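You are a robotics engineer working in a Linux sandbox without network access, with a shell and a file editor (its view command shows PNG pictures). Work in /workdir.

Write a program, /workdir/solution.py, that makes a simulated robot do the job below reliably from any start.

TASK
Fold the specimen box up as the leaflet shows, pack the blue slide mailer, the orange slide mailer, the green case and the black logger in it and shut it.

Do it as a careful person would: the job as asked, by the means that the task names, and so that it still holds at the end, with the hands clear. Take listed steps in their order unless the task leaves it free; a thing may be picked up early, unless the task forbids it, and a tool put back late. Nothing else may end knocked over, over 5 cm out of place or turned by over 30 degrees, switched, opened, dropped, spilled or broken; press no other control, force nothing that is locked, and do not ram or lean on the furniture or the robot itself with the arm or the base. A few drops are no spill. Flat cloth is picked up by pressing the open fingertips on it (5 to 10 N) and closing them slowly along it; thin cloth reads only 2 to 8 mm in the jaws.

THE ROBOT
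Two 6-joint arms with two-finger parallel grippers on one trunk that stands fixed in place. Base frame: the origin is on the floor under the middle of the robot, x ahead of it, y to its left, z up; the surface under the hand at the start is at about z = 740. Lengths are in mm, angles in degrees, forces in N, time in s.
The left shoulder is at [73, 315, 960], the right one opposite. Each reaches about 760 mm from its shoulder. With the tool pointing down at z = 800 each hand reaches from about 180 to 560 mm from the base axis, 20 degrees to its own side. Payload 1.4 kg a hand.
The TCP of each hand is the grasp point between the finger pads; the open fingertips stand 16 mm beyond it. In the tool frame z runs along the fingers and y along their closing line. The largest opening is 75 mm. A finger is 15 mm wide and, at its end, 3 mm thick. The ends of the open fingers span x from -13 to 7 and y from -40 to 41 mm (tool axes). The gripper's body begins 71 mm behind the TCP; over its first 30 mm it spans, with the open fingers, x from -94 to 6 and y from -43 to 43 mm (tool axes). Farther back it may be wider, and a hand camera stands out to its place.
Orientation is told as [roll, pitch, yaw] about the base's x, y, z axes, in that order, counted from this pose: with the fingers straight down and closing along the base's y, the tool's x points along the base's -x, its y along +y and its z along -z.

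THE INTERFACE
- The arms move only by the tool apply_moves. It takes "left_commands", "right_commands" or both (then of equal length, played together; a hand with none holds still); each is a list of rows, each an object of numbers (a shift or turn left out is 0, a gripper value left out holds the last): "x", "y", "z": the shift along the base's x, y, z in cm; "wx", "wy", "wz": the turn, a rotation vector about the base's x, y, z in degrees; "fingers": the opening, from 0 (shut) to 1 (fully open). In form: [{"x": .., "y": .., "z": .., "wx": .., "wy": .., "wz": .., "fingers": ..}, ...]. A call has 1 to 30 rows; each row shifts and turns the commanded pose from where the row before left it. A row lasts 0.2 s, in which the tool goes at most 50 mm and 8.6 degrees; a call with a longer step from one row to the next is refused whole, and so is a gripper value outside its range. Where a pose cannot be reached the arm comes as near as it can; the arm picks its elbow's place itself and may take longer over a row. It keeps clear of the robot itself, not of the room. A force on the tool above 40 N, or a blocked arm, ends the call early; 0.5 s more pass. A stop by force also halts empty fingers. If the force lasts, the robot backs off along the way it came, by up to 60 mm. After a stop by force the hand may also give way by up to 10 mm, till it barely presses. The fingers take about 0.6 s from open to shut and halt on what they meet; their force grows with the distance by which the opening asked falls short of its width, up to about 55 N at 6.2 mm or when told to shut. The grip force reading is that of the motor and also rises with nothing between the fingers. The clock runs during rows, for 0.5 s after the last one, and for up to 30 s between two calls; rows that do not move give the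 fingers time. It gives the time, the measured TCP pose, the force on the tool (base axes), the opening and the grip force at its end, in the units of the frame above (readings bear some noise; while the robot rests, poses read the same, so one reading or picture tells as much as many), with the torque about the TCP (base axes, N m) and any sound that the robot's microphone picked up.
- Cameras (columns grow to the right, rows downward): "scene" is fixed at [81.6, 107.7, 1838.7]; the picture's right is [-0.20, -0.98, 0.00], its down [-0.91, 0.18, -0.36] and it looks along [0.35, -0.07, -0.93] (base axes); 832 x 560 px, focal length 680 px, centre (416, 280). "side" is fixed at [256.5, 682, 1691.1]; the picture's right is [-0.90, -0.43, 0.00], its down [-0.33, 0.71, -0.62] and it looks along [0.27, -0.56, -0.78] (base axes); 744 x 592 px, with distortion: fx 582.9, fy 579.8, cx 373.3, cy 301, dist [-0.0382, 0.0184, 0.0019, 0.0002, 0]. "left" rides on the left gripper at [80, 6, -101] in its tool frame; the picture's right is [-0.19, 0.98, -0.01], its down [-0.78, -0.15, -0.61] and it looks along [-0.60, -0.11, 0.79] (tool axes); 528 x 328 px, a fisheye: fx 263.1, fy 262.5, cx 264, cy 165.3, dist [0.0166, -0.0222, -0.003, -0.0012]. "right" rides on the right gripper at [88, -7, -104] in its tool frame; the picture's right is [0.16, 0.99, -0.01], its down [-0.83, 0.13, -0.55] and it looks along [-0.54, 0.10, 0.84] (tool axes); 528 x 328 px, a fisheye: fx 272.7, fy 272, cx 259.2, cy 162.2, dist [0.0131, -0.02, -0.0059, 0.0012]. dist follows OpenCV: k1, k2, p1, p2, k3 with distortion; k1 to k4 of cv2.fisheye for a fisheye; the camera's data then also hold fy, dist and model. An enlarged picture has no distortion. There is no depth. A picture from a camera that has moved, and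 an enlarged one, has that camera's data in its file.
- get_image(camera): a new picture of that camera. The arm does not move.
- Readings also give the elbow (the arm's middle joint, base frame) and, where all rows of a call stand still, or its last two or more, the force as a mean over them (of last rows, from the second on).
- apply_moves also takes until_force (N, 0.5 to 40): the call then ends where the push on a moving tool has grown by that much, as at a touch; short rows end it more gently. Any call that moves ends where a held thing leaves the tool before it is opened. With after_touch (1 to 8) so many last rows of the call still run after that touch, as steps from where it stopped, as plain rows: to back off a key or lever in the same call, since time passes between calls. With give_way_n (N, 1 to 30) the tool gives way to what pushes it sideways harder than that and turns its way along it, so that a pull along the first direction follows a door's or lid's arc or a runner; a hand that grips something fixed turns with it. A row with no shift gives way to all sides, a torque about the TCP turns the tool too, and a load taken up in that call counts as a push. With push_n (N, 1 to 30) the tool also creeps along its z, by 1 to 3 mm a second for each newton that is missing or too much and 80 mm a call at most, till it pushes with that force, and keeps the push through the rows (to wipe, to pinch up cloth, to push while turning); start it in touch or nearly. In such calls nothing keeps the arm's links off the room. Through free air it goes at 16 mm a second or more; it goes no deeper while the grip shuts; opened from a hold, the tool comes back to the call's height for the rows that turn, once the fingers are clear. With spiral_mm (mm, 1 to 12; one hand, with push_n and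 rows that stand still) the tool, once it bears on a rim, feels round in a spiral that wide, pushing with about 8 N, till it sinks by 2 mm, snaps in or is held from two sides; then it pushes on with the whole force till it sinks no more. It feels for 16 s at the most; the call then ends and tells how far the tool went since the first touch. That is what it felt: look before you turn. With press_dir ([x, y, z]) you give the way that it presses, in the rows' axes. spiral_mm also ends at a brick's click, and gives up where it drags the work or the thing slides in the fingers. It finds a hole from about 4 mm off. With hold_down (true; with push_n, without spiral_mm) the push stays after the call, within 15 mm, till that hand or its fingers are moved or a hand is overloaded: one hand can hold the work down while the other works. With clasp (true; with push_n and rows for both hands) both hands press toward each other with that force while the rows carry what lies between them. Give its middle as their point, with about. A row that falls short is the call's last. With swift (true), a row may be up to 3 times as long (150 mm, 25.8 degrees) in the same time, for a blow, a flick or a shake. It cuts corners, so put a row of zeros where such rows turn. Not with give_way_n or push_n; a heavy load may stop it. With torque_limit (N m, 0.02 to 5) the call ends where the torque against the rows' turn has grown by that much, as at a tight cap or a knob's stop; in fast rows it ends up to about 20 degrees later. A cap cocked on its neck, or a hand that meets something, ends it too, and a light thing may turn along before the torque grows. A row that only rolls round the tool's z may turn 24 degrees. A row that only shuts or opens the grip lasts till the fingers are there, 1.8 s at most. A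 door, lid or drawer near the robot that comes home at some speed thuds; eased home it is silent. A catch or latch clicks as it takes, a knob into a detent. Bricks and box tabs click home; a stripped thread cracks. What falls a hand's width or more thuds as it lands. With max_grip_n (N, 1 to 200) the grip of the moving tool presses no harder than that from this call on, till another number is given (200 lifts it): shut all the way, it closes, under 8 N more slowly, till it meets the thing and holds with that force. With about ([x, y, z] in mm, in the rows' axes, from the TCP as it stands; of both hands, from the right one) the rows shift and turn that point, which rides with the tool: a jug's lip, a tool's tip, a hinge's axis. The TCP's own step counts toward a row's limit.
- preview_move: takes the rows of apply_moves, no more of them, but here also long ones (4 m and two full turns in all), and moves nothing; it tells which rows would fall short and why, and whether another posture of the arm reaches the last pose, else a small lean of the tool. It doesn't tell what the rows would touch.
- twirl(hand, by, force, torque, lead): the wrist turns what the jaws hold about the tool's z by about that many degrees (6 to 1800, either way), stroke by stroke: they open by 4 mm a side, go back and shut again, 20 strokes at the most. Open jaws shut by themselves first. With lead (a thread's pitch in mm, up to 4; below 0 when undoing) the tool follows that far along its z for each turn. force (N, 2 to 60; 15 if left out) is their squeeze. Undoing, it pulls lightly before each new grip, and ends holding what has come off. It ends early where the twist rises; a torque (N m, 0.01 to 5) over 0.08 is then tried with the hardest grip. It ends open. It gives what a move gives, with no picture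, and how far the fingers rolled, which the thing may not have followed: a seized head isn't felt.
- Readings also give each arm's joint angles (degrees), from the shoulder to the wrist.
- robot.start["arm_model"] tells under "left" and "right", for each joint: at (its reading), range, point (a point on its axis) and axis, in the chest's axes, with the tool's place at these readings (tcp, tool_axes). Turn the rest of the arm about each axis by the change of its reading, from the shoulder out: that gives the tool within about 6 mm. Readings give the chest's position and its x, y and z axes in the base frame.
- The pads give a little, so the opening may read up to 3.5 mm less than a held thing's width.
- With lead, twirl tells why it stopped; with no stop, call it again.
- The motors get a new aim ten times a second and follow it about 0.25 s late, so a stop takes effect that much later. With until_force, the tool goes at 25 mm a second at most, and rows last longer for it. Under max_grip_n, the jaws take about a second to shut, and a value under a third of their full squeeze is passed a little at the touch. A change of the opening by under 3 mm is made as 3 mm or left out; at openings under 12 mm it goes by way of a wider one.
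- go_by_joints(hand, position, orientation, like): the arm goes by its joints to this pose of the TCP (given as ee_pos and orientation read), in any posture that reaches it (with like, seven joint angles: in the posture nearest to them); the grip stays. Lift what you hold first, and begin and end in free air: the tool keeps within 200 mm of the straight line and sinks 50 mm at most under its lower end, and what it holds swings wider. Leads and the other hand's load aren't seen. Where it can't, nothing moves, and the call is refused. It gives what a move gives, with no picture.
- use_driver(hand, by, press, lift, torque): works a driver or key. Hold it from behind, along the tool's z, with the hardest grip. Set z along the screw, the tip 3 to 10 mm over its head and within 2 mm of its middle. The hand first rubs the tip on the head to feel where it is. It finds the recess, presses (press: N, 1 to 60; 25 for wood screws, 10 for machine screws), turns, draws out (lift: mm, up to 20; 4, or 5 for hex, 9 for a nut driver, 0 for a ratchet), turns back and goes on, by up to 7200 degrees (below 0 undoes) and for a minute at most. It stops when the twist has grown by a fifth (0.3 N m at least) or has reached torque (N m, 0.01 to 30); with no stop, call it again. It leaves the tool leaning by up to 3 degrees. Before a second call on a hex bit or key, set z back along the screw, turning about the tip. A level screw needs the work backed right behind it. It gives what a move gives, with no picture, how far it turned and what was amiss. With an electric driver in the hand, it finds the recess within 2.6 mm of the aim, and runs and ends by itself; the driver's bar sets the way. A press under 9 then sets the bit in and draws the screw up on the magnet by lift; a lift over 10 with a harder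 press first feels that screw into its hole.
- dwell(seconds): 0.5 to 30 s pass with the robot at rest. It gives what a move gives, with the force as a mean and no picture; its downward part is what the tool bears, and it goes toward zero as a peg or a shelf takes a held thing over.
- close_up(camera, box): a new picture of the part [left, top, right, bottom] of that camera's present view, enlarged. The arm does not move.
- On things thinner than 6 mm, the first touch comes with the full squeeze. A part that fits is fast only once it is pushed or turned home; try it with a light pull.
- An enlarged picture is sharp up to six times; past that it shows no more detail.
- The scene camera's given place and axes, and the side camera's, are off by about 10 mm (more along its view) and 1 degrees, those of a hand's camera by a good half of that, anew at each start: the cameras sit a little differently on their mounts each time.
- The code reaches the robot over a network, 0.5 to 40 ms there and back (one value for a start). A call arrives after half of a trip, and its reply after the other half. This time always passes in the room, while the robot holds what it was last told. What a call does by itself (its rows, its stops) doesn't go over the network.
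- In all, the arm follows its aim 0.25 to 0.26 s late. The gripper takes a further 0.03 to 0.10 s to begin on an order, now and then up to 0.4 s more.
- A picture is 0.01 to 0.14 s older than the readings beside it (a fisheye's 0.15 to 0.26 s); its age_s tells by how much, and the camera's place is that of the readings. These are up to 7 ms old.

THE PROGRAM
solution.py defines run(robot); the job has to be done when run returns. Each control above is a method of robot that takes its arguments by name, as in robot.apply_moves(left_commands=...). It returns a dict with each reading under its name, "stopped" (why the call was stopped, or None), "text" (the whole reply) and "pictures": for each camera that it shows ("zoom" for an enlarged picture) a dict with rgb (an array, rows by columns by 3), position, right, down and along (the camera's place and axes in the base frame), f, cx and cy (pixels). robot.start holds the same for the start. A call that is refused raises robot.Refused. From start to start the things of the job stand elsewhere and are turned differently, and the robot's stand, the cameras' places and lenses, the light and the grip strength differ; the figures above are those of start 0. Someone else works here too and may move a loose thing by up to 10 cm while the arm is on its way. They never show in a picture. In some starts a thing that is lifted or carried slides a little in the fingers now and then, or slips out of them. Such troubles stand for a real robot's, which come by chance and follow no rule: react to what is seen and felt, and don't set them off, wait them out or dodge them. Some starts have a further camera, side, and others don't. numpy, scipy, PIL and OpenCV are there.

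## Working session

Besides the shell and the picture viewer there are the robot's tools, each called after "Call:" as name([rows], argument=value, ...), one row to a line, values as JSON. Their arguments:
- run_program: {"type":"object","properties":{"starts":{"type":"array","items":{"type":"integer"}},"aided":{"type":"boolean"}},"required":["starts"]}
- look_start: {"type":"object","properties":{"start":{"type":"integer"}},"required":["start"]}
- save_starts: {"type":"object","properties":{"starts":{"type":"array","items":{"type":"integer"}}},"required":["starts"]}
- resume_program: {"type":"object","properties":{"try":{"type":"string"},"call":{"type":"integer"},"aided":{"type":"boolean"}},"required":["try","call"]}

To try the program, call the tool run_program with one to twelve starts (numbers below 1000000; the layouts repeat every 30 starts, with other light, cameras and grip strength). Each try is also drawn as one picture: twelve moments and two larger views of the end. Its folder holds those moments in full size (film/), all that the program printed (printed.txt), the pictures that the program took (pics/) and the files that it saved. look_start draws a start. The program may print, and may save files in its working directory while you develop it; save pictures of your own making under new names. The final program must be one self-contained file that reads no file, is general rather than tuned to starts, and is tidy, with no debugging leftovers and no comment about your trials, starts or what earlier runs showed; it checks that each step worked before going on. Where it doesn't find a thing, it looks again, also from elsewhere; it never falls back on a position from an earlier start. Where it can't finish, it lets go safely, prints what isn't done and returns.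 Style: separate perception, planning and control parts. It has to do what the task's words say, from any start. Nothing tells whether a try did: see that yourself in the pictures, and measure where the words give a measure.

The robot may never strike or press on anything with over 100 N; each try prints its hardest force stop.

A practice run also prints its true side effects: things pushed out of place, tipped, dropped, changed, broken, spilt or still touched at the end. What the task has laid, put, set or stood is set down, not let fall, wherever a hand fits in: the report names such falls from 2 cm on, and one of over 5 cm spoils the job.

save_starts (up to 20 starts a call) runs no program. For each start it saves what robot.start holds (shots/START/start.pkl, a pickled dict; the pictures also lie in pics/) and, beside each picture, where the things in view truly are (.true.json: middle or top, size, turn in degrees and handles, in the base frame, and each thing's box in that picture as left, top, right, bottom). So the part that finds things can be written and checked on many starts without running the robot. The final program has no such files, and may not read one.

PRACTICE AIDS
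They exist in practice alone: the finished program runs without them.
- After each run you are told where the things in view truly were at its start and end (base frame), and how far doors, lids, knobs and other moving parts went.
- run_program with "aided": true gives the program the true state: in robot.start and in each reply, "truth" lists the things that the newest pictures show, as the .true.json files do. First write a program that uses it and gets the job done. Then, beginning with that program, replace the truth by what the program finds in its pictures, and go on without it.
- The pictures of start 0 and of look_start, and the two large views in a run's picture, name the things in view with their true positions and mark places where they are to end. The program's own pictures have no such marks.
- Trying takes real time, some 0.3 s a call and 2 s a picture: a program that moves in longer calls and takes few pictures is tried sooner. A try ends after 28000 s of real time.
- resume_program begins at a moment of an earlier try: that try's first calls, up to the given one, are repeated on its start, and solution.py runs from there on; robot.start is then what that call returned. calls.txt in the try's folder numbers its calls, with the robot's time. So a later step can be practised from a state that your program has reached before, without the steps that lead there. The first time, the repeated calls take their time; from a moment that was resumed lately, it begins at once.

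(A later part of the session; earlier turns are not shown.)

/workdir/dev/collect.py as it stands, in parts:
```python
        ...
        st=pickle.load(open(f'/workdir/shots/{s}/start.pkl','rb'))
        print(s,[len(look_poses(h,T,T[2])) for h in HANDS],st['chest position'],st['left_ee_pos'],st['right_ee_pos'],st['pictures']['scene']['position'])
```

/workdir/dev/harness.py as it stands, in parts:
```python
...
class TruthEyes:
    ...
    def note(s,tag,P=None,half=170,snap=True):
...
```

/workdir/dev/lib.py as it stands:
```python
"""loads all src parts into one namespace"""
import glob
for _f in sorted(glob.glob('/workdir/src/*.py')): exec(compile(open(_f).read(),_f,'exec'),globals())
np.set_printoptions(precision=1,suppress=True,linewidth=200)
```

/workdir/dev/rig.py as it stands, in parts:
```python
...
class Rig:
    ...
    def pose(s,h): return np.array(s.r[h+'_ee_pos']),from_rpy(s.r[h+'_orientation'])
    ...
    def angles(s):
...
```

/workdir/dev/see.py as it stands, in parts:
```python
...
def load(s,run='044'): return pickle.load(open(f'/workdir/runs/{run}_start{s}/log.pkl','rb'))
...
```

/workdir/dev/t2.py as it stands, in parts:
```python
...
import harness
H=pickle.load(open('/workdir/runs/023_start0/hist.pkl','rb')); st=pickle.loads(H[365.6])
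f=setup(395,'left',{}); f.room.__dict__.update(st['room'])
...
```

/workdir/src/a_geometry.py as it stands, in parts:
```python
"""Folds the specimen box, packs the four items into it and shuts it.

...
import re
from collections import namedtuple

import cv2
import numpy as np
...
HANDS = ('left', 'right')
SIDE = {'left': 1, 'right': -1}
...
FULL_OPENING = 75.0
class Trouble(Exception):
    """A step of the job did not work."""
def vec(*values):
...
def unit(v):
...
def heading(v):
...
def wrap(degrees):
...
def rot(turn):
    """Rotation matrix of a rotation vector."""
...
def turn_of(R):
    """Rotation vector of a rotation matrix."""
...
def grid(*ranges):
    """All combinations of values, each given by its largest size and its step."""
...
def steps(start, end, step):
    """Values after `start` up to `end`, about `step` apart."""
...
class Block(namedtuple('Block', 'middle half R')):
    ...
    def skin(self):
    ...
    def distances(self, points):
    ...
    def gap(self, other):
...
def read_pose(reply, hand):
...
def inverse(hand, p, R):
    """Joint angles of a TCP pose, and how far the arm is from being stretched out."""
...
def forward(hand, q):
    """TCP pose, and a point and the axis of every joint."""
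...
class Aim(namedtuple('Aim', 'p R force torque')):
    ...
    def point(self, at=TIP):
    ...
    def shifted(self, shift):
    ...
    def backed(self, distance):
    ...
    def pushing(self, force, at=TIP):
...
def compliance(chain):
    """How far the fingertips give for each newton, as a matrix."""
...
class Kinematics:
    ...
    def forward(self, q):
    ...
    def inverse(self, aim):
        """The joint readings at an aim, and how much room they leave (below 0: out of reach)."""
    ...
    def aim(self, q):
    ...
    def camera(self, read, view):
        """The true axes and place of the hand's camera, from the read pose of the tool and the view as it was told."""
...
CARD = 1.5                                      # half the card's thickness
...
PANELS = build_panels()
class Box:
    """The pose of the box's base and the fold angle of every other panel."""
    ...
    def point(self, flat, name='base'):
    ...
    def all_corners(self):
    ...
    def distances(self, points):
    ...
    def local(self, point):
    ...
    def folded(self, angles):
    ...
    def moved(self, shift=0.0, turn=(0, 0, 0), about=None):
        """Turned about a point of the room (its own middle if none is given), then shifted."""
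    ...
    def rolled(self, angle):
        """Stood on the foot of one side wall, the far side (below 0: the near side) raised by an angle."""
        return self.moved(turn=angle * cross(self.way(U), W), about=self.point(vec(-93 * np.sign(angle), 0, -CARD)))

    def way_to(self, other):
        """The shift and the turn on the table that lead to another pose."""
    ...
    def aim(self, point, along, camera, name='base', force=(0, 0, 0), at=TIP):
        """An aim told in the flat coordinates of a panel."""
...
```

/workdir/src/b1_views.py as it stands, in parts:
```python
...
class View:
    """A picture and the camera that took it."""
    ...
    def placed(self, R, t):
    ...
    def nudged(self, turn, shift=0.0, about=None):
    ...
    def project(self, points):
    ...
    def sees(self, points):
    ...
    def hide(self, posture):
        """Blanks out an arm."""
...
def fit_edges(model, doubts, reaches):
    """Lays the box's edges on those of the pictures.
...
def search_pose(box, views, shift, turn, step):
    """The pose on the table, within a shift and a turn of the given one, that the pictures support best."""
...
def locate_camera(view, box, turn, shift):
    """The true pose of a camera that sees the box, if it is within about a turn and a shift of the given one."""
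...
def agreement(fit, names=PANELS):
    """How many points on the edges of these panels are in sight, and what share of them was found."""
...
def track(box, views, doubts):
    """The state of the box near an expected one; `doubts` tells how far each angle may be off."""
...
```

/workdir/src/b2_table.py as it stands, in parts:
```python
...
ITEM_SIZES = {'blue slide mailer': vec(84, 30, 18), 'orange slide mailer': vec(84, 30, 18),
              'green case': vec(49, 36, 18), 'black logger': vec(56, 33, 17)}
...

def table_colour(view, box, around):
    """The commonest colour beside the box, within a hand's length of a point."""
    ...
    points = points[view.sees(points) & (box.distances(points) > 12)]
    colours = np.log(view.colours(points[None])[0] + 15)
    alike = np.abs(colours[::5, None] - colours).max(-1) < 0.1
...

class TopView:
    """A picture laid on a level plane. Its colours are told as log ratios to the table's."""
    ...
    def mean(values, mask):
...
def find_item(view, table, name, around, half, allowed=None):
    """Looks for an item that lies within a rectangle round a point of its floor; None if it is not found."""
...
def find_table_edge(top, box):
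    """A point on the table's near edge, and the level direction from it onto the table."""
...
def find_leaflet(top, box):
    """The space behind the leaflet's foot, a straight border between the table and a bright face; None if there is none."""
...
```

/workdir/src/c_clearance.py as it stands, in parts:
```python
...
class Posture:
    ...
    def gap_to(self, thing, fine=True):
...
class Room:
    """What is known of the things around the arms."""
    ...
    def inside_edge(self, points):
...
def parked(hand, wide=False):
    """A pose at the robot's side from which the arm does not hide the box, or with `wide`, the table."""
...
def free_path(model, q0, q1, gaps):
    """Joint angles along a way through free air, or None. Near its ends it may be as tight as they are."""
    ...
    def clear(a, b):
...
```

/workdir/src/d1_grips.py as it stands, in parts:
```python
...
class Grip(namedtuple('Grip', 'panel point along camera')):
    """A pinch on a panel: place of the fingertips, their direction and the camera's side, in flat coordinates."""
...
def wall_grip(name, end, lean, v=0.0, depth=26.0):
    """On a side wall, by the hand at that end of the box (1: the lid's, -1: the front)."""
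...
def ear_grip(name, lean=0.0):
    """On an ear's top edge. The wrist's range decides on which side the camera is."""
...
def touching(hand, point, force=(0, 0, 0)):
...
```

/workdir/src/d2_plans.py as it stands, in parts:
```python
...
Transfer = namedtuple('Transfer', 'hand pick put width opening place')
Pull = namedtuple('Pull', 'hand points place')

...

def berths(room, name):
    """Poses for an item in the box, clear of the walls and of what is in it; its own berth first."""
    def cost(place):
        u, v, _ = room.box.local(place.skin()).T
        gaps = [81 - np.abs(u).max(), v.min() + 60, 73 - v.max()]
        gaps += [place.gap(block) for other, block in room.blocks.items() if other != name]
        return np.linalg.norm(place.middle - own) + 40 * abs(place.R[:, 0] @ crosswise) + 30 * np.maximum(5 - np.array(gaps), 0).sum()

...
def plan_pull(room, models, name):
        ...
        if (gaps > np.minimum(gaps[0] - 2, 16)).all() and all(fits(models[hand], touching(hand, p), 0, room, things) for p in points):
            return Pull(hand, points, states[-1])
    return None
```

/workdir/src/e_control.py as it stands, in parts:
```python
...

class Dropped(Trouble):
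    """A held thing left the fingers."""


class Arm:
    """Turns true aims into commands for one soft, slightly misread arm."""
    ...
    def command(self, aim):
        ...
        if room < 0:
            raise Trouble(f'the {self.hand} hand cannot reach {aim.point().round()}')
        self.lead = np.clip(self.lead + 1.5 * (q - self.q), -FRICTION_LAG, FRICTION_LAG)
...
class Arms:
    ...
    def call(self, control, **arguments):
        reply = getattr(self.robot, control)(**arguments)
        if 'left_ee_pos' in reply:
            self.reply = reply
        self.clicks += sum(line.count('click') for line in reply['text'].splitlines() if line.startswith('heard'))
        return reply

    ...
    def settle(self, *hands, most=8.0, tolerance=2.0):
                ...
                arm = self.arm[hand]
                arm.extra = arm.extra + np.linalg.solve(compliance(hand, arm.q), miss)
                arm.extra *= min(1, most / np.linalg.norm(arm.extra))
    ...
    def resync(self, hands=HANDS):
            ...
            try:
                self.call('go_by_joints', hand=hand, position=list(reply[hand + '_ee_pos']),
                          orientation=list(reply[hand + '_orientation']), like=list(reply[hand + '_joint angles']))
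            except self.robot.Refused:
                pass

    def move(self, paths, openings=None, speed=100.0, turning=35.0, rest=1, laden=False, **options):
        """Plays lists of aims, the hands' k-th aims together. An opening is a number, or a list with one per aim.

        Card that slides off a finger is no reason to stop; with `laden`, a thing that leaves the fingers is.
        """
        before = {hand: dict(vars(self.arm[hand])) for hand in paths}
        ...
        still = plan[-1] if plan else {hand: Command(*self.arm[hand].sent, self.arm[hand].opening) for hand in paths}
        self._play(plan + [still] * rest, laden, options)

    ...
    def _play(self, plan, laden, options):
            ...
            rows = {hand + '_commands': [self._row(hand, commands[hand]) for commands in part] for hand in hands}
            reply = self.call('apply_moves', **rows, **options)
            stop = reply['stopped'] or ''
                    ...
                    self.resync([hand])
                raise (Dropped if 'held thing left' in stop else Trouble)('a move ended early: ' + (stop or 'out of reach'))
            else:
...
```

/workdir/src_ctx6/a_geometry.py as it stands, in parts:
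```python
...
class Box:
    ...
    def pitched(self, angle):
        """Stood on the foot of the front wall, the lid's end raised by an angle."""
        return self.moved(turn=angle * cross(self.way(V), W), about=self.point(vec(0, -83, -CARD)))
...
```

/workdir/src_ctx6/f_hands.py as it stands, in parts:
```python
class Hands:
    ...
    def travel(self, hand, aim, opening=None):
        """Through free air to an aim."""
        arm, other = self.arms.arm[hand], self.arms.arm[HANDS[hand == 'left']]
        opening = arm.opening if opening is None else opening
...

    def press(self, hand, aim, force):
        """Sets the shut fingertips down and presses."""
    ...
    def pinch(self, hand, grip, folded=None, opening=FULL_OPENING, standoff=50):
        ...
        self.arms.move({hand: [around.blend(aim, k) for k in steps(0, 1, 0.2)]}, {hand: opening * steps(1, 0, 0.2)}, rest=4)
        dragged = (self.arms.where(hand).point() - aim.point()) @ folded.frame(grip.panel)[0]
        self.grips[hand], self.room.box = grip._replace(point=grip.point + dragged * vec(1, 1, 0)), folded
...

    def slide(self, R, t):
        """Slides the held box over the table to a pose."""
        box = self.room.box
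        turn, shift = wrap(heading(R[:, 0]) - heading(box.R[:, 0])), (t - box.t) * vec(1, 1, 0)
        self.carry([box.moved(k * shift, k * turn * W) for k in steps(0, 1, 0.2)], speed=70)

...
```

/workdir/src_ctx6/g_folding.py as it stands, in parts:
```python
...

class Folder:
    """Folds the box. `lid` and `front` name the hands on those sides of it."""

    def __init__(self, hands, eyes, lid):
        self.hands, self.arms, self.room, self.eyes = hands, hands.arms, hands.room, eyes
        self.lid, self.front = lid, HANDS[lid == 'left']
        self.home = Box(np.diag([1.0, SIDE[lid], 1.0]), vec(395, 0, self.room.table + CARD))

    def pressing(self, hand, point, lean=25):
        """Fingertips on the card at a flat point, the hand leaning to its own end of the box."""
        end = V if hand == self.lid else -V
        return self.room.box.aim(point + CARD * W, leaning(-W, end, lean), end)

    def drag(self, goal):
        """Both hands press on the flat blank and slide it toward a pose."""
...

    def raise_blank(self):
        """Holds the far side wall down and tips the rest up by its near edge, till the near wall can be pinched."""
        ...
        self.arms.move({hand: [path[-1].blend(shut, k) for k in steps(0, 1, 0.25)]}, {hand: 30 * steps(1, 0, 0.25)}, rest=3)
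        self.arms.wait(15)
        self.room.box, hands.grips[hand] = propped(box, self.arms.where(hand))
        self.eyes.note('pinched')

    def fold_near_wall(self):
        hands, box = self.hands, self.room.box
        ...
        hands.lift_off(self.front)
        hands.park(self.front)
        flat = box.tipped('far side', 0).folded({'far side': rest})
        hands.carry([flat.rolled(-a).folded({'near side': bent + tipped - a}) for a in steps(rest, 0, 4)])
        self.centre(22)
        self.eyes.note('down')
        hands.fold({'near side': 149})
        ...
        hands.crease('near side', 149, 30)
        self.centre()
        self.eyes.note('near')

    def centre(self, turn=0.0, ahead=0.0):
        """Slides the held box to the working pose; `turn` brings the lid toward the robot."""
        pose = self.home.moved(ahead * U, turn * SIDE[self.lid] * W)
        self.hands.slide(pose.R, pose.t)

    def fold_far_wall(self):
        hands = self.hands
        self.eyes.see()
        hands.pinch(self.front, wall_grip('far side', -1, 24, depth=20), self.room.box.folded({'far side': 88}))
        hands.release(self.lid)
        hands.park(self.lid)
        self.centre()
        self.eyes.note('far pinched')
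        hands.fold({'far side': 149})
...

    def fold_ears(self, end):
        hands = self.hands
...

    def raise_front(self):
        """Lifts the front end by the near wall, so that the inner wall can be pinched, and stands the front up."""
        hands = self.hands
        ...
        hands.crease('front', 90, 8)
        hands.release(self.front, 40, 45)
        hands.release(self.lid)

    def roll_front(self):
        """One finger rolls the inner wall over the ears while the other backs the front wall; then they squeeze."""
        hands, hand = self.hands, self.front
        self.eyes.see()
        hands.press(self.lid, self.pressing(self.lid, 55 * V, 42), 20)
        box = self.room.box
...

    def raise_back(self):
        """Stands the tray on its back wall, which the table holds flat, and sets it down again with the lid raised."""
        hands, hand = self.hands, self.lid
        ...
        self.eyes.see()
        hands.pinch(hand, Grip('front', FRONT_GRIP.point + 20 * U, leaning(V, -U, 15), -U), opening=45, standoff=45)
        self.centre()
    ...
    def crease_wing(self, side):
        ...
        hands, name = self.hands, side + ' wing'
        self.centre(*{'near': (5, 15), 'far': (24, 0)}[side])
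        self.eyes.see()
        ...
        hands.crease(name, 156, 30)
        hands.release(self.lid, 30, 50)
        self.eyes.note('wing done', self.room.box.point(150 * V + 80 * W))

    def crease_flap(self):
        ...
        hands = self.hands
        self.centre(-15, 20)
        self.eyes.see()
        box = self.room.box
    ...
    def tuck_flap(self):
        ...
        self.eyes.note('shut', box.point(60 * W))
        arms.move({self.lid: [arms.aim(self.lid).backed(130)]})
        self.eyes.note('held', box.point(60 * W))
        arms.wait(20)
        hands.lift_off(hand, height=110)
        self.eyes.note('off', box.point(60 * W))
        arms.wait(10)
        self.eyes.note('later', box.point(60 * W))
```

```bash
cd /workdir && mv src/f_hands.py src/f2_hands.py && cat > src/f1_eyes.py <<'EOF'
class Eyes:
    """Takes pictures and keeps what is known of the room up to date."""

    def __init__(self, arms, room):
        self.arms, self.room = arms, room
        self.told = {camera: View(arms.reply['pictures'][camera]) for camera in ('scene', *HANDS)}
        self.told_at = {hand: read_pose(arms.reply, hand) for hand in HANDS}
        self.scene = self.told['scene']         # the scene camera, placed where it truly is
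        self.locked = set()                     # panels that can no longer turn
        self.bare = np.zeros((0, 3))            # places where the table was seen to be empty

    def whole_view(self, camera):
        """Where a camera now is and looks, without a new picture."""
        if camera == 'scene':
            return self.scene
        (p0, R0), (p, R), view = self.told_at[camera], read_pose(self.arms.reply, camera), self.told[camera]
        return self.corrected(camera, view.placed(R @ R0.T @ view.R, p + R @ R0.T @ (view.t - p0)))

    def corrected(self, camera, view):
        if camera == 'scene':
            return view.placed(self.scene.R @ self.told['scene'].R.T @ view.R, self.scene.t)
        return view.placed(*self.arms.arm[camera].model.camera(read_pose(self.arms.reply, camera), view))

    def take(self, camera, points=None):
        """A picture with its camera as told, enlarged to these points if they fill only part of it."""
        whole, frame = self.whole_view(camera), None
        if points is not None:
            size = whole.free.shape[::-1]
            pixels = np.clip(whole.project(points), 0, size)
            if 30 < np.ptp(pixels, axis=0).min() and np.ptp(pixels, axis=0).max() < (size[0] if camera == 'scene' else 270):
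                frame = [int(x) for x in (*pixels.min(0), *pixels.max(0))]
        reply = self.arms.call('close_up', camera=camera, box=frame) if frame else self.arms.call('get_image', camera=camera)
        return View(reply['pictures']['zoom' if frame else camera])

    def unmasked(self, camera, told):
        view = self.corrected(camera, told)
        for posture in self.arms.postures():
            view.hide(posture)
        return view

    def look(self, camera, points=None, margin=30):
        around = None if points is None else (points[:, None] + margin * np.array([U, -U, V, -V])).reshape(-1, 3)
        return self.unmasked(camera, self.take(camera, around))

    def table_colour(self, view, around):
        room, points = self.room, around * vec(1, 1, 0) + self.room.table * W + grid((150, 8), (250, 8), (0, 1))
        keep = view.sees(points) & (room.box.distances(points) > 12)
        return commonest_colour(view, points[keep & (room.inside_edge(points) > 0) if room.edge else keep])

    def find_blank(self):
        """Finds the flat blank, and from it how the scene camera truly stands to the table."""
        view = self.look('scene')
        guesses = (search_pose(Box(rot(yaw * W), vec(450, 70, self.room.table + CARD)), [view], 270, 90, 12)[0] for yaw in (0, 180))
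        box = max((search_pose(guess, [view], 20, 4, 4) for guess in guesses), key=lambda found: found[1])[0]
        view = self.look('scene', box.all_corners())
        box = fit_edges(lambda x: (box.moved(x[:3], x[3] * W), [view]), [20, 20, 20, 5], (10, 6, 4, 3)).box
        fit = locate_camera(view, box, 1, 8)
        if agreement(fit)[1] < 0.55:
            raise Trouble('the flat box is not seen')
        self.scene = self.scene.placed(fit.views[0].R @ view.R.T @ self.scene.R, fit.views[0].t)
        self.room.box, self.room.table = Box(box.R * vec(np.sign(box.R[1, 1]), 1, 1), box.t), box.t[2] - CARD

    def sight_blank(self, hand, turn, shift):
        """Where the blank shows a hand's camera to be; None if it is not seen well."""
        told = self.take(hand)
        fit = locate_camera(self.unmasked(hand, told), self.room.box, turn, shift)
        count, share = agreement(fit)
        return Sighting(hand, read_pose(self.arms.reply, hand), told, fit.views[0]) if count > 60 and share > 0.72 else None

    def calibrate(self, sightings):
        """Corrects the arms, and moves the box, the scene camera and the sightings to where they truly are."""
        room, middle = self.room, self.room.box.t
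        models, shift, turn = calibrate(room.box, sightings)
        for hand, model in models.items():
            self.arms.arm[hand].remodel(model)
        self.scene, room.box, room.table = self.scene.nudged(turn, shift, middle), room.box.moved(shift, turn), room.table + shift[2]
        return [s._replace(found=s.found.nudged(turn, shift, middle)) for s in sightings]

    def survey(self, camera='scene'):
        """Finds the table's edge, the leaflet, the items and the free places."""
        room, view = self.room, self.look(camera)
        top = TopView(view, self.table_colour(view, room.box.t + 100 * U), vec(520, 80, room.table), (420, 740), 2.0)
        if camera == 'scene':
            room.edge = find_table_edge(top, room.box)
            self.bare = top.points[::8, ::8][cv2.blur(top.bare, (55, 55))[::8, ::8] > 0.93]
        leaflet = find_leaflet(top, room.box)
        if leaflet:
            room.blocks['leaflet'] = leaflet
        self.find_items(ITEM_SIZES, view)

    def find_items(self, names, view, near=None):
        """Looks for items all over the table, or near a point of their floor. Returns the names of those found."""
        def on_table(points):
            leaflet = room.blocks.get('leaflet')
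            return (room.inside_edge(points) > -5) & (leaflet is None or leaflet.distances(points) > 5)

        room, found = self.room, []
        around, half = (vec(500, 60, room.table), (340, 680)) if near is None else (near, (30, 30))
        table = self.table_colour(view, room.box.t + 100 * U if near is None else near)
        for name in names if table is not None else ():
            item = find_item(view, table, name, around, half, on_table if near is None else None)
            if item:
                room.blocks[name] = item
                found.append(name)
        return found

    def check_item(self, name, cameras):
        """Whether one of these cameras sees an item about where it is thought to be."""
        item = self.room.blocks[name]
        return any(self.find_items([name], self.look(camera, item.skin(), 55), item.middle - item.half[2] * W) for camera in cameras)

    def see(self, *worked):
        """Finds the box's pose and folds anew; the creases that were just worked may be far from where they are expected."""
        room = self.room
        doubts = {name: 1.5 if name in self.locked else 15 if name in worked else 6 for name in PANEL_NAMES[1:]}
        for _ in range(2):
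            corners = room.box.all_corners()
            cameras = ['scene'] + [hand for hand in HANDS if self.whole_view(hand).sees(corners).mean() > 0.25]
            views = [self.look(camera, corners) for camera in cameras]
            fit = track(room.box, views, doubts)
            self.note('see', views, doubts, fit)
            if agreement(fit)[1] > 0.4:
                yaw = fit.box.way_to(room.box)[1]
                room.box = Box(rot(-yaw * W) @ room.box.R, vec(*fit.box.t[:2], room.box.t[2]), fit.box.angles)
                return fit
            level = Box(rot((heading(room.box.R[:, 1]) - 90) * W) * vec(np.linalg.det(room.box.R), 1, 1),
                        vec(*room.box.t[:2], room.table + CARD), room.box.angles)
            room.box = search_pose(level, [self.look('scene', corners, 130)], 130, 45, 7)[0]
        raise Trouble('the box is not seen as expected')
EOF
python3 - <<'EOF'
p='src/b2_table.py'; s=open(p).read()
a=s.index('def table_colour'); b=s.index('    colours = np.log(view')
s=s[:a]+'''def commonest_colour(view, points):
    if len(points) < 20:
        return None
'''+s[b:]
open(p,'w').write(s)

p='src/e_control.py'; s=open(p).read()
s=s.replace("compliance(hand, arm.q)","compliance(arm.model.forward(arm.q))")
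open(p,'w').write(s)

p='src/f2_hands.py'; s=open(p).read()
a=s.index("        arm, other = self.arms.arm"); b=s.index("    def press(self")
s=s[:a]+'''        arm, other = self.arms.arm[hand], self.arms.arm[HANDS[hand == 'left']].posture()
        opening = arm.opening if opening is None else opening
        goal, reach = arm.model.inverse(aim)
        if np.abs(goal - arm.q).max() < 0.05 and opening == arm.opening:
            return
        path = free_path(arm.model, arm.q, goal, lambda q: self.room.gaps(arm.posture(q, max(opening, arm.opening)), other)) if reach >= 0 else None
        if path is None:
            raise Trouble(f'the {hand} hand has no way to {aim.point().round()}')
        self.arms.relax(hand)
        self.arms.move({hand: [arm.model.aim(q) for q in path]}, {hand: opening}, speed=140 if len(arm.load) else 220, turning=45)

    def park(self, *hands, wide=False):
        for hand in hands:
            if hand in self.grips:
                self.release(hand)
            self.travel(hand, parked(hand, wide))

    def let_go(self):
        """Takes all force off, opens the fingers and withdraws both hands."""
        arms = self.arms
        for hand in HANDS:
            arms.relax(hand)
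            opening = min(max(arms.arm[hand].opening, arms.width(hand) + 24), FULL_OPENING)
            for act in (lambda: arms.move({hand: [arms.where(hand)]}, speed=50),
                        lambda: arms.grip(hand, opening if arms.width(hand) > 1 else 0, max_grip_n=200)):
                with suppress(Trouble):
                    act()
            arms.arm[hand].load = np.zeros((0, 3))
        self.grips.clear()
        for hand in HANDS:
            with suppress(Trouble):
                if arms.arm[hand].posture().gap_to(self.room.box) < 15:
                    arms.move({hand: [arms.aim(hand).backed(40)]}, speed=60)
        for hand in 2 * HANDS:
            with suppress(Trouble):
                self.park(hand)

'''+s[b:]
s=s.replace('''        dragged = (self.arms.where''','''        if self.arms.width(hand) < 0.8:
            raise Trouble(f'the {hand} hand missed the {grip.panel}')
        dragged = (self.arms.where''')
s=s.replace('''    def slide(self, R, t):
        """Slides the held box over the table to a pose."""
        box = self.room.box
        turn, shift = wrap(heading(R[:, 0]) - heading(box.R[:, 0])), (t - box.t) * vec(1, 1, 0)
        self.carry([box.moved(k * shift, k * turn * W) for k in steps(0, 1, 0.2)], speed=70)''','''    def slide(self, pose):
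        """Slides the held box over the table."""
        self.carry(on_the_way(self.room.box, *self.room.box.way_to(pose), 5)[1:], speed=70)''')
open(p,'w').write(s)

p='src/a_geometry.py'; s=open(p).read()
s=s.replace("from collections import namedtuple\n","from collections import namedtuple\nfrom contextlib import suppress\n")
open(p,'w').write(s)

p='src/e_control.py'; s=open(p).read()
s=s.replace("rest=1, laden=False, **options):","rest=1, **options):")
s=s.replace('''An opening is a number, or a list with one per aim.

        Card that slides off a finger is no reason to stop; with `laden`, a thing that leaves the fingers is.
        """''','''An opening is a number, or a list with one per aim.

        Card that slides off a finger is no reason to stop; a load that leaves the fingers is.
        """''')
s=s.replace("self._play(plan + [still] * rest, laden, options)","self._play(plan + [still] * rest, any(len(self.arm[hand].load) for hand in paths), options)")
s=s.replace('''class Dropped(Trouble):
    """A held thing left the fingers."""


''','').replace("raise (Dropped if 'held thing left' in stop else Trouble)(","raise Trouble(")
s=s.replace('''        reply = getattr(self.robot, control)(**arguments)
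''','''        try:
            reply = getattr(self.robot, control)(**arguments)
        except self.robot.Refused as refusal:
            raise Trouble(f'{control} was refused: {refusal}') from refusal
''').replace('''            try:
                self.call('go_by_joints',''','''            with suppress(Trouble):
                self.call('go_by_joints',''').replace('''            except self.robot.Refused:
                pass
''','')
open(p,'w').write(s)
EOF
cat > src/h_packing.py <<'EOF'
# ======================================================================================
# The job: the items
# ======================================================================================

ITEM_GRIP_FORCE = 18
OVER_THE_WALLS = 75 * W


class Packer:
    """Moves the items out of the blank's way, and later into the box."""

    def __init__(self, hands, eyes):
        self.hands, self.arms, self.room, self.eyes = hands, hands.arms, hands.room, eyes
        self.packed = set()

    def find(self, name):
        """Looks for an item from above, then with the arms out of the way, then with the hands' cameras."""
        def seen_by(camera):
            return self.eyes.find_items([name], self.eyes.look(camera))

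        if seen_by('scene'):
            return
        self.hands.park(*HANDS, wide=True)
        if seen_by('scene'):
            return
        for hand in HANDS:
            for y in (520, 330, 140, -20):
                with suppress(Trouble):
                    self.hands.travel(hand, touching(hand, vec(360, y * SIDE[hand], self.room.table + 170)))
                    if seen_by(hand):
                        return
            self.hands.park(hand, wide=True)
        raise Trouble(f'the {name} is not seen')

    def bring(self, name, places):
        """Moves an item to one of some places, or else to where it can be gripped better. Tells whether it has arrived."""
        def planned():
            models = self.arms.models()
            direct = plan_transfer(room, models, name, places(name))
            plan = (direct or plan_transfer(room, models, name, parking_places(room, name, [room.box], self.eyes.bare))
                    or plan_pull(room, models, name))
            if plan is None:
                raise Trouble(f'no hand can take the {name}')
            return plan, plan is direct

        room = self.room
        self.find(name)
        plan, arrives = planned()
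        for _ in range(4):
            hand, over = plan.hand, plan.pick.shifted(55 * W)
            self.hands.park(HANDS[hand == 'left'], wide=True)
            self.hands.travel(hand, over, FULL_OPENING)
            if not self.eyes.check_item(name, (hand, 'scene')):
                self.find(name)
            plan, arrives = planned()
            now = self.arms.aim(plan.hand)
            if np.linalg.norm(now.point() - plan.pick.point() - 55 * W) < 20 and np.linalg.norm(turn_of(now.R @ plan.pick.R.T)) < 20:
                (self.transfer if isinstance(plan, Transfer) else self.pull)(name, plan)
                return arrives
        raise Trouble(f'the {name} does not stay in its place')

    def pull(self, name, plan):
        """Drags an item nearer with the fingertips on its top."""
        hand, force = plan.hand, 2.5 * unit(plan.points[-1] - plan.points[0]) - 5 * W
        self.arms.move({hand: [plan.pick.shifted(40 * W)]}, {hand: 0}, rest=3)
        self.arms.move({hand: [plan.pick.shifted(5 * W), plan.pick.pushing(-5 * W)]
                        + [touching(hand, point, force) for point in plan.points[1:]]}, speed=60, rest=2)
        self.hands.lift_off(hand, height=60)
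        self.room.blocks[name] = plan.place
        self.eyes.note('pulled', plan.place.middle, 120)

    def transfer(self, name, plan):
        arms, hand, item = self.arms, plan.hand, self.room.blocks.pop(name)
        arms.move({hand: [plan.pick.shifted(35 * W)]}, {hand: plan.opening}, rest=2)
        arms.move({hand: [plan.pick]}, speed=45)
        arms.grip(hand, 0, rest=7, max_grip_n=ITEM_GRIP_FORCE)
        self.eyes.note('gripped', item.middle, 120)
        try:
            if abs(arms.width(hand) - plan.width) > 11:
                raise Trouble(f'the {hand} hand missed the {name}')
            arms.arm[hand].load = (item.skin() - plan.pick.p) @ plan.pick.R
            arms.move({hand: [plan.pick.shifted(36 * W)]}, speed=60)
            self.hands.travel(hand, plan.put.shifted(OVER_THE_WALLS if self.room.box.distances(plan.place.middle) < 25 else 36 * W))
            if arms.width(hand) < 10:
                raise Trouble(f'the {name} slipped out of the fingers')
            self.set_down(hand, plan.put)
            item = plan.place
        except Trouble:
            if len(arms.arm[hand].load) and arms.width(hand) > 10:
                self.hands.travel(hand, plan.pick.shifted(36 * W))
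                self.set_down(hand, plan.pick)
            raise
        finally:
            self.room.blocks[name] = item

    def set_down(self, hand, aim):
        arms = self.arms
        arms.move({hand: [aim.shifted(25 * W)]}, speed=70)
        arms.move({hand: [aim.pushing(-1.0 * W)]}, speed=35, rest=2)
        self.eyes.note('set down', aim.p, 120)
        arms.arm[hand].load = np.zeros((0, 3))
        arms.grip(hand, min(arms.width(hand) + 9, FULL_OPENING), rest=3, max_grip_n=200)
        arms.move({hand: [aim.shifted(20 * W), aim.shifted(OVER_THE_WALLS)]}, speed=70)

    def in_the_way(self, swept):
        items = {name: block for name, block in self.room.blocks.items() if name in ITEM_SIZES}
        return [name for name, item in items.items() if min(thing.distances(item.skin()).min() for thing in swept) < 14]

    def clear_the_way(self, swept):
        for name in sorted(self.in_the_way(swept), key=lambda name: self.room.blocks[name].middle[0]):
            self.bring(name, lambda name: parking_places(self.room, name, swept, self.eyes.bare))

    def is_inside(self, name):
        return name in self.room.blocks and clear_of_walls(self.room.box, self.room.blocks[name]).min() > -4

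    def pack(self, name, choice):
        """Brings an item to one of its best few berths, and looks whether it lies there."""
        if self.bring(name, lambda name: berths(self.room, name)[:choice]):
            hand = min(HANDS, key=lambda hand: np.linalg.norm(self.arms.aim(hand).p - self.room.box.t))
            self.arms.grip(hand, FULL_OPENING)
            if not self.eyes.check_item(name, (hand, 'scene')):
                self.find(name)
            if self.is_inside(name):
                self.packed.add(name)
EOF
python3 - <<'EOF'
p='/workdir/src/d2_plans.py'; s=open(p).read()
s=s.replace("'hand points place'","'hand pick points place'").replace("Pull(hand, points, states[-1])","Pull(hand, touching(hand, points[0]), points, states[-1])")
s=s.replace('''def berths(room, name):''','''def clear_of_walls(box, item):
    """How far an item in the box is from where the wings and the flap come down, and from the back."""
    u, v, _ = box.local(item.skin()).T
    return vec(81 - np.abs(u).max(), v.min() + 60, 73 - v.max())


def berths(room, name):''').replace('''        u, v, _ = room.box.local(place.skin()).T
        gaps = [81 - np.abs(u).max(), v.min() + 60, 73 - v.max()]
        gaps += [place.gap(block) for other, block in room.blocks.items() if other != name]
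''','''        gaps = [*clear_of_walls(room.box, place), *(place.gap(block) for other, block in room.blocks.items() if other != name)]
''')
open(p,'w').write(s)
EOF
```

```text
(no output)
```

```bash
cd /workdir && python3 - <<'EOF'
p='src/g_folding.py'; s=open(p).read()
def swap(a,b,new):
    global s
    i=s.index(a); j=s.index(b,i) if b else len(s); s=s[:i]+new+s[j:]
swap("\n\n\nclass Folder","    def pressing",'''

class Folder:
    """Folds the box. `lid` and `front` name the hands on those sides of it."""

    def __init__(self, hands, eyes):
        self.hands, self.arms, self.room, self.eyes = hands, hands.arms, hands.room, eyes
        self.home = working_pose(self.room)
        self.lid, self.front = HANDS[::int(self.home.R[1, 1])]

    def angle(self, name):
        return self.room.box.angles[name]

''')
swap("    def drag(self","    def raise_blank",'''    def is_placed(self):
        shift, turn = self.room.box.way_to(self.home)
        return np.linalg.norm(shift * vec(1, 0.6, 0)) < 10 and abs(turn) < 3

    def drag(self):
        """Both hands press on the blank and slide it toward the working pose."""
        hands, box = self.hands, self.room.box
        ways = (on_the_way(box, *stroke, 8) for stroke in drag_strokes(self.room, box, self.home))
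        for states in ways:
            spots = drag_spots(self.room, self.arms.models(), states)
            if spots:
                break
        else:
            raise Trouble('the hands cannot reach the blank')
        points = {hand: [state.point(spot) for state in states] for hand, spot in spots.items()}
        for hand, path in points.items():
            hands.travel(hand, touching(hand, path[0] + 45 * W), 0)
        self.arms.move({hand: [touching(hand, path[0] + 6 * W), touching(hand, path[0], -8 * W)]
                        + [touching(hand, b, 3.5 * unit(b - a) - 8 * W) for a, b in zip(path, path[1:])]
                        for hand, path in points.items()}, speed=60, rest=2)
        self.arms.move({hand: [self.arms.where(hand)] for hand in HANDS})
        hands.lift_off(*HANDS)
        hands.park(*HANDS)

    def fold_sides(self):
        """Does what is still missing of the two side walls."""
        hands = self.hands
        if self.angle('near side') < 25:
            self.raise_blank()
            self.lower_blank()
            self.crease_near_wall()
        elif self.angle('near side') < WALL_UP:
            self.hold_near_wall(0)
            self.crease_near_wall()
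        if self.angle('far side') < WALL_UP:
            self.hold_near_wall(0)
            self.crease_far_wall()
        hands.park(*HANDS)

    def sides_are_up(self):
        return min(self.angle('near side'), self.angle('far side')) >= WALL_UP

    def hold_near_wall(self, v):
        if self.lid not in self.hands.grips:
            opening = 45 if self.angle('near side') > 75 else FULL_OPENING
            self.hands.pinch(self.lid, wall_grip('near side', 1, 22, v), self.room.box.folded({'near side': 87}), opening)

''')
s=s.replace("""        self.arms.wait(15)
        self.room.box, hands.grips""","""        if self.arms.width(hand) < 0.8:
            raise Trouble('the blank slipped off the finger')
        self.arms.wait(15)
        self.room.box, hands.grips""")
s=s.replace("    def fold_near_wall(self):","    def lower_blank(self):")
s=s.replace("""        self.centre(22)
        self.eyes.note('down')""","""
    def crease_near_wall(self):
        hands = self.hands
        self.centre(22)
        self.eyes.note('down')""")
s=s.replace("""        pose = self.home.moved(ahead * U, turn * SIDE[self.lid] * W)
        self.hands.slide(pose.R, pose.t)""","""        self.hands.slide(self.home.moved(ahead * U, turn * SIDE[self.lid] * W))""")
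s=s.replace("""    def fold_far_wall(self):
        hands = self.hands
        self.eyes.see()""","""    def crease_far_wall(self):
        hands = self.hands
        self.eyes.see('near side', 'far side')""")
s=s.replace("""        hands.release(self.lid)
        hands.park(self.lid)
        self.centre()""","""        hands.park(self.lid)
        self.centre()""")
swap("    def fold_ears","    def raise_front",'''    def open_ears(self, end):
        return [name for name in (f'near {end} ear', f'far {end} ear') if self.angle(name) < EAR_IN]

    def fold_ears(self, end):
        hands = self.hands
        worker, holder, v = (self.front, self.lid, 200) if end == 'front' else (self.lid, self.front, -165)
        hands.press(holder, self.pressing(holder, v * V, 25), 10)
        for name in self.open_ears(end):
            self.eyes.see()
            pinched = self.room.box.folded({name: max(15, self.angle(name)), PANELS[name].parent: 87})
            hands.pinch(worker, ear_grip(name, 8), pinched, opening=65, standoff=35)
            hands.crease(name, 158, 14)
            hands.release(worker, 20, 35)
            self.eyes.note('ear done')
        hands.lift_off(holder)
        hands.park(worker, holder)

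    def fold_front(self):
        if self.angle('front') < 30:
            self.raise_front()
        self.roll_front()
        self.lock_front()

    def front_is_locked(self):
        return self.angle('front') > 80 and self.angle('ridge') + self.angle('inner') > 165

''')
s=s.replace("""        hands.park(self.front)
        self.eyes.see()
        hands.pinch(self.lid, wall_grip('near side', 1, 22, v=35, depth=26), self.room.box.folded({'near side': 87}), opening=45)
""","""        self.hold_near_wall(35)
""")
s=s.replace("""        hands.release(self.front, 40, 45)
        hands.release(self.lid)
""","""        hands.release(self.front, 40, 45)
        hands.park(self.lid, self.front)
        self.eyes.see('front')
""")
s=s.replace("""        hands, hand = self.hands, self.front
        self.eyes.see()
""","""        hands, hand = self.hands, self.front
""")
swap("        hands.park(self.lid)\n        self.eyes.see()\n        hands.press(hand, self.room.box.aim(vec(0, -75.5","    def raise_back","""        hands.park(self.lid, hand)

""")
s=s.replace("""        hands.park(self.front)
        self.eyes.see()
        hands.pinch(hand, Grip('front',""","""        hands.pinch(hand, Grip('front',""")
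s=s.replace("""        self.eyes.see()
        hands.pinch(self.front, FRONT_GRIP, opening=45, standoff=45)
""","""
    def back_is_raised(self):
        return self.angle('back') > BACK_UP

    def hold_front_wall(self):
        if self.front not in self.hands.grips:
            self.hands.pinch(self.front, FRONT_GRIP, opening=45, standoff=45)
""")
s=s.replace("""        self.centre(*{'near'""","""        self.hold_front_wall()
        self.centre(*{'near'""")
s=s.replace("""        hands.release(self.lid, 30, 50)
""","""        hands.release(self.lid, 30, 50)
        hands.park(self.lid)
""")
s=s.replace("""        self.centre(-15, 20)
""","""        self.hold_front_wall()
        self.centre(-15, 20)
""")
s=s.replace("""        self.centre()
        hands.release(self.front, 35, 50)
""","""        self.centre(ahead=max(0, 105 - self.room.inside_edge(self.home.t)))
        hands.release(self.front, 35, 50)
        hands.park(self.front)
""")
s=s.replace("class Folder:","WALL_UP, EAR_IN, BACK_UP, WING_IN, FLAP_IN = 81, 78, 25, 82, 38    # the least angles that these creases must keep\n\n\nclass Folder:",1).replace("\n\n\nWALL_UP","\n\nWALL_UP")
swap("        arms.move({self.lid: [arms.aim(self.lid).backed(130)]})",None,'''        arms.move({self.lid: [arms.aim(self.lid).backed(130)]})
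        arms.wait(20)
        hands.lift_off(hand, height=80)
        hands.park(hand, self.lid)
        arms.wait(10)

    def shut(self):
        self.lower_lid()
        self.tuck_flap()

    def is_shut(self):
        return self.angle('back') + self.angle('lid') > 174
''')
open(p,'w').write(s)
EOF
cat > src/i_job.py <<'EOF'
# ======================================================================================
# The job: its steps in their order
# ======================================================================================

Step = namedtuple('Step', 'what act is_done creases tries', defaults=((), 4))


class Job:
    def __init__(self, robot):
        self.arms, self.room = Arms(robot), Room()
        self.hands, self.eyes = Hands(self.arms, self.room), Eyes(self.arms, self.room)
        self.packer, self.folder = Packer(self.hands, self.eyes), None

    def get_ready(self):
        """Finds the things, and learns from the flat blank how far the arms and the cameras are misread."""
        hands, eyes = self.hands, self.eyes
        self.arms.resync()
        hands.park(*sorted(HANDS, key=lambda hand: -SIDE[hand] * self.arms.aim(hand).p[1]), wide=True)
        for _ in range(3):
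            eyes.find_blank()
            eyes.survey()
            if self.calibrate():
                break
        else:
            raise Trouble('the hands\' cameras do not find the flat box')
        eyes.survey()
        self.folder = Folder(hands, eyes)
        for name in ITEM_SIZES:
            if name not in self.room.blocks:
                self.packer.find(name)

    def calibrate(self):
        """Tells whether it has worked: each hand saw the blank from several sides, and the blank lay still."""
        hands, eyes, sightings = self.hands, self.eyes, []
        for hand in HANDS:
            before = len(sightings)
            for aim in list(outlooks(self.arms.arm[hand].model, self.room)):
                with suppress(Trouble):
                    hands.travel(hand, aim, FULL_OPENING)
                    self.arms.wait(0.5)
                    sighting = eyes.sight_blank(hand, *((10.5, 25) if len(sightings) < before + 3 else (3, 10)))
                    if sighting:
                        sightings = eyes.calibrate(sightings + [sighting])
            hands.park(hand, wide=True)
            if len(sightings) < before + 3:
                return False
        box = self.room.box
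        eyes.see()
        shift, turn = box.way_to(self.room.box)
        return np.linalg.norm(shift) < 3 and abs(turn) < 1

    def place_blank(self):
        self.eyes.find_items(ITEM_SIZES, self.eyes.look('scene'))
        if self.packer.in_the_way(swept := swept_space(self.room, self.folder.home)):
            self.packer.clear_the_way(swept)
            self.hands.park(*HANDS)
        else:
            self.folder.drag()

    def blank_is_placed(self):
        return self.folder.is_placed() and not self.packer.in_the_way(swept_space(self.room, self.folder.home))

    def steps(self):
        folder, packer = self.folder, self.packer
        yield Step('bring the blank into reach', self.place_blank, self.blank_is_placed, tries=14)
        yield Step('fold up the side walls', folder.fold_sides, folder.sides_are_up, ('near side', 'far side'))
        for end in ('front', 'back'):
            yield Step(f'fold in the {end} ears', partial(folder.fold_ears, end), lambda end=end: not folder.open_ears(end),
                       (f'near {end} ear', f'far {end} ear'))
        yield Step('roll and lock the front wall', folder.fold_front, folder.front_is_locked, ('front', 'ridge', 'inner'))
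        yield Step('raise the back wall and the lid', folder.raise_back, folder.back_is_raised, ('back',))
        for side in ('near', 'far'):
            yield Step(f'fold in the {side} wing', partial(folder.crease_wing, side),
                       lambda side=side: folder.angle(side + ' wing') > WING_IN, (side + ' wing',))
        yield Step('fold in the flap', folder.crease_flap, lambda: folder.angle('flap') > FLAP_IN, ('back', 'lid', 'flap'))
        for name in BERTHS:
            yield Step(f'pack the {name}', partial(packer.pack, name, 6), lambda name=name: name in packer.packed, tries=8)
        yield Step('shut the lid', folder.shut, folder.is_shut, ('back', 'lid', 'flap'))

    def achieve(self, step):
        """Works at a step till the pictures show that it is done."""
        for _ in range(step.tries):
            if step.is_done():
                return
            try:
                step.act()
                self.eyes.see(*step.creases)
            except Trouble as trouble:
                print(f'Trying to {step.what}: {trouble}.')
                self.eyes.note('trouble')
                self.hands.let_go()
                self.eyes.see(*PANELS)
        if not step.is_done():
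            raise Trouble('several tries did not work')


def run(robot):
    job, left = Job(robot), []
    try:
        job.get_ready()
        left = list(job.steps())
        while left:
            job.achieve(left[0])
            del left[0]
        print('The box is folded, packed and shut.')
    except Trouble as trouble:
        job.hands.let_go()
        print(f'Stopped: {trouble}. Not done: ' + ('; '.join(step.what for step in left) or 'the whole job') + '.')
EOF
sed -i 's/^from contextlib import suppress/from contextlib import suppress\nfrom functools import partial/' src/a_geometry.py
cat > dev/harness.py <<'EOF'
"""practice harness: compares with truth, keeps state for resume, compact log"""
import lib
from lib import *
import pickle, sys, glob, traceback, time, io, os
TRUE={'front':'front wall','ridge':'wall top','inner':'inner wall','back':'back wall','lid':'lid','flap':'lid flap'}
def truename(n,mirror):
    if n in TRUE: return TRUE[n]
    s,r=n.split(' ',1); return ('right' if (s=='far')!=mirror else 'left')+' '+{'wing':'lid wing'}.get(r,r)
SHORT=lambda n:''.join(w[0] for w in n.split()) if ' ' in n else n
def tidy(o): return re.sub(r' +',' ',re.sub(r'\.0?([ \],])',r'\1',o)).replace('[ ','[').replace('-0 ','0 ').replace('-0]','0]')
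class Spy:
    def __init__(s,robot): s.r=robot; s.start=robot.start; s.n=0; s.truth=robot.start.get('truth') or []; s.Refused=robot.Refused; s.pics=0; s.seen={}
    def __getattr__(s,name):
        def f(**k):
            r=getattr(s.r,name)(**k); s.n+=1
            if r.get('pictures'): s.pics+=1
            else: s.seen={}
            s.seen.update({t['name'].replace('specimen box ',''):t for t in r.get('truth') or []})
            snd=[l[:160] for l in r['text'].split('\n') if l.strip() and not l.startswith(('left','right','chest','clock'))] if name in('apply_moves','dwell') else 0
            if snd: print(f'   [{s.n}]',snd)
            return r
        return f
def pack_view(v): return dict(R=v.R,t=v.t,focal=v.focal,centre=v.centre,fisheye=v.fisheye,rgb=cv2.imencode('.png',v.rgb.astype(np.uint8))[1],free=cv2.imencode('.png',v.free)[1])
def unpack_view(d):
    v=View(dict(right=d['R'][:,0],down=d['R'][:,1],along=d['R'][:,2],position=d['t'],f=d['focal'][0],fy=d['focal'][1],cx=d['centre'][0]+.5,cy=d['centre'][1]+.5,rgb=cv2.imdecode(d['rgb'],1)))
    v.fisheye=d['fisheye']; v.free=cv2.imdecode(d['free'],0); return v
class Dev:
    trust=False; snaps=True; gauge=None
D=Dev()
def true_angles(spy,box):
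    T=spy.seen; m=np.linalg.det(box.R)<0
    return {n:T[truename(n,m)]['now'] for n in PANELS if n!='base' and truename(n,m) in T and 'now' in T[truename(n,m)]}
def to_work(p): return D.gauge[0]@vec(*p)+D.gauge[1]
def true_pose(spy,box):
    t=spy.seen.get('specimen box')
    if not t or D.gauge is None: return None,0
    return Box(D.gauge[0]@rot(t['yaw']*W)*vec(np.linalg.det(box.R),1,1),to_work(t['centre'])),t['tilt']
def head(s,tag): return f"[{s.arms.robot.n}|{s.arms.reply['clock']:.0f}s|p{s.arms.robot.pics}] {tag}:"
def note(s,tag,P=None,half=200,fit=None):
    spy,box=s.arms.robot,s.room.box
    if tag=='see':
        A=true_angles(spy,box); tb,tilt=true_pose(spy,box); b=fit.box; o=head(s,'see')+' %d/%.2f'%agreement(fit)+f' v{len(P)}'
        if tb:
            sh,tu=tb.way_to(b)
            if np.linalg.norm(sh)>2 or abs(tu)>1.2 or tilt>1: o+=f' ERR {sh[:2].round()} {tu:.1f} tilt {tilt}'
        sh,tu=box.way_to(b)
        if np.linalg.norm(sh)>4 or abs(tu)>2: o+=f' moved {sh[:2].round()} {tu:.0f}'
        for n in PANEL_NAMES[1:]:
            if n in A and abs(A[n]-b.angles[n])>4: o+=f" {SHORT(n)}={b.angles[n]:.0f}!{A[n]:.0f}"
            elif abs(box.angles[n]-b.angles[n])>5 or half[n]>10 and abs(b.angles[n])>3: o+=f" {SHORT(n)}={b.angles[n]:.0f}"+('' if n in A else '?')
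        print(tidy(o))
        pickle.dump(dict(views=[pack_view(v) for v in P],doubts=half,box=(box.R,box.t,box.angles),fit=(b.R,b.t,b.angles),true=tb and (tb.R,tb.t),A=A),open(f'see{spy.n:04d}.pkl','wb'))
        if D.trust: b.angles.update({n:a for n,a in A.items() if abs(a-b.angles[n])>4})
        return
    if D.snaps: s.look('scene',np.array([box.point(50*V+30*W) if P is None else P]),half*1.25)
    A=true_angles(spy,box); tb,tilt=true_pose(spy,box); o=head(s,tag)
    if tb:
        sh,tu=box.way_to(tb)
        if np.linalg.norm(sh)>3 or abs(tu)>2: o+=f' off{sh[:2].round()} {tu:.0f}'
        if tilt>1: o+=f' t{tilt:.0f}'
    last=getattr(D,'last',{}); o+=''.join(f' {SHORT(n)}={a:.0f}' for n,a in A.items() if abs(a-last.get(n,0))>2); D.last={**last,**{n:a for n,a in A.items() if abs(a-last.get(n,0))>2}}
    for h in HANDS:
        a=s.arms.aim(h)
        if min(np.linalg.norm(a.p-parked(h,w).p) for w in(0,1))>5: o+=f" |{h[0]} e{(s.arms.where(h).point()-a.point()).round()} F{s.arms.force(h).round()} g{s.arms.width(h):.0f}"
    print(tidy(o))
Eyes.note=note
class P_(pickle.Pickler):
    def persistent_id(s,o): return 'robot' if isinstance(o,Spy) else None
def dump(job):
    for v in [*job.eyes.told.values(),job.eyes.scene]: v.rgb=v.light=None; v._edge_maps={}
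    f=io.BytesIO(); P_(f).dump((job,D.gauge,job.arms.robot.n,getattr(D,'last',{}))); import zlib; return zlib.compress(f.getvalue())
def restore(blob,spy):
    import zlib
    u=pickle.Unpickler(io.BytesIO(zlib.decompress(blob))); u.persistent_load=lambda i:spy; job,D.gauge,spy.n,D.last=u.load(); return job
def key(r): return np.r_[r['left_ee_pos'],r['right_ee_pos'],r['left_orientation'],r['right_orientation']]
def mark(job,k,tag):
    D.hist.append(dict(clock=job.arms.reply['clock'],key=key(job.arms.reply),k=k,n=job.arms.robot.n,blob=dump(job))); pickle.dump(D.hist,open('hist.pkl','wb'))
    print(f'== {k} {tag}: call {job.arms.robot.n} ({time.time()-D.t0:.0f}s real)')
def go(robot,until=99,resume=None,trust=False,snaps=True):
    """resume=(run folder prefix, step number)"""
    sys.stdout=open('out.txt','w',buffering=1); spy=Spy(robot); D.trust,D.snaps,D.t0,D.hist=trust,snaps,time.time(),[]; k0=0
    try:
        if resume:
            H=pickle.load(open(glob.glob(f'/workdir/runs/{resume[0]}/hist.pkl')[0],'rb')); k0=resume[1]; D.hist=[h for h in H if h['k']<k0]
            job=restore([h for h in H if h['k']==k0][0]['blob'],spy)
        else:
            job=Job(spy); job.get_ready(); b=job.room.box; T=spy.seen
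            if 'specimen box' in T:
                t=T['specimen box']; c=vec(*t['centre']); ys=[wrap(heading(vec(*T[n]['centre'])-c)-a-t['yaw']) for n,a in(('lid',90),('lid flap',90),('inner wall',-90)) if n in T]
                G=rot((heading(b.R[:,1])-90-t['yaw']-(np.mean(ys) if ys else 0))*W); D.gauge=G,b.t-G@c
                print(tidy(f'box {b.t.round()} gauge {(b.t-c).round()} {heading(G[:,0]):.1f} edge {job.room.edge[0][0]:.0f} home {job.folder.home.t[0]:.0f} lid {job.folder.lid} items '+' '.join(str((k.middle-to_work(T[n]['centre'])).round()) for n,k in job.room.blocks.items() if n in T)))
        D.job=job
        for k,step in enumerate(job.steps()):
            if k<k0: continue
            mark(job,k,step.what)
            if k>=until: break
            job.achieve(step._replace(tries=min(step.tries,getattr(D,'tries',{}).get(k,99))))
        else: print('== DONE')
    except Exception: traceback.print_exc(limit=-3,file=sys.stdout)
EOF
cat > dev/o <<'EOF'
#!/bin/bash
# o RUN [start] [grep pattern]
for d in $(ls -dv /workdir/runs/$1_start${2:-*}); do echo "##### $(basename $d)"; grep -v '^ *~*\^*~*$' $d/out.txt | grep -E "${3:-.}" | cut -c1-260; done
EOF
cat > solution.py <<'EOF'
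import sys; sys.path.insert(0,'/workdir/dev')
from harness import *
def run(robot):
    D.tries={1:2}
    go(robot,until=2,trust=True)
EOF
cd dev && python3 -c "import harness" && python3 -m pyflakes --version; ls /workdir/runs | tail -20 | head -5
```

```text
036_start0
037_start0
038_start0
039_start0
040_start0
python3.13: No module named pyflakes
```

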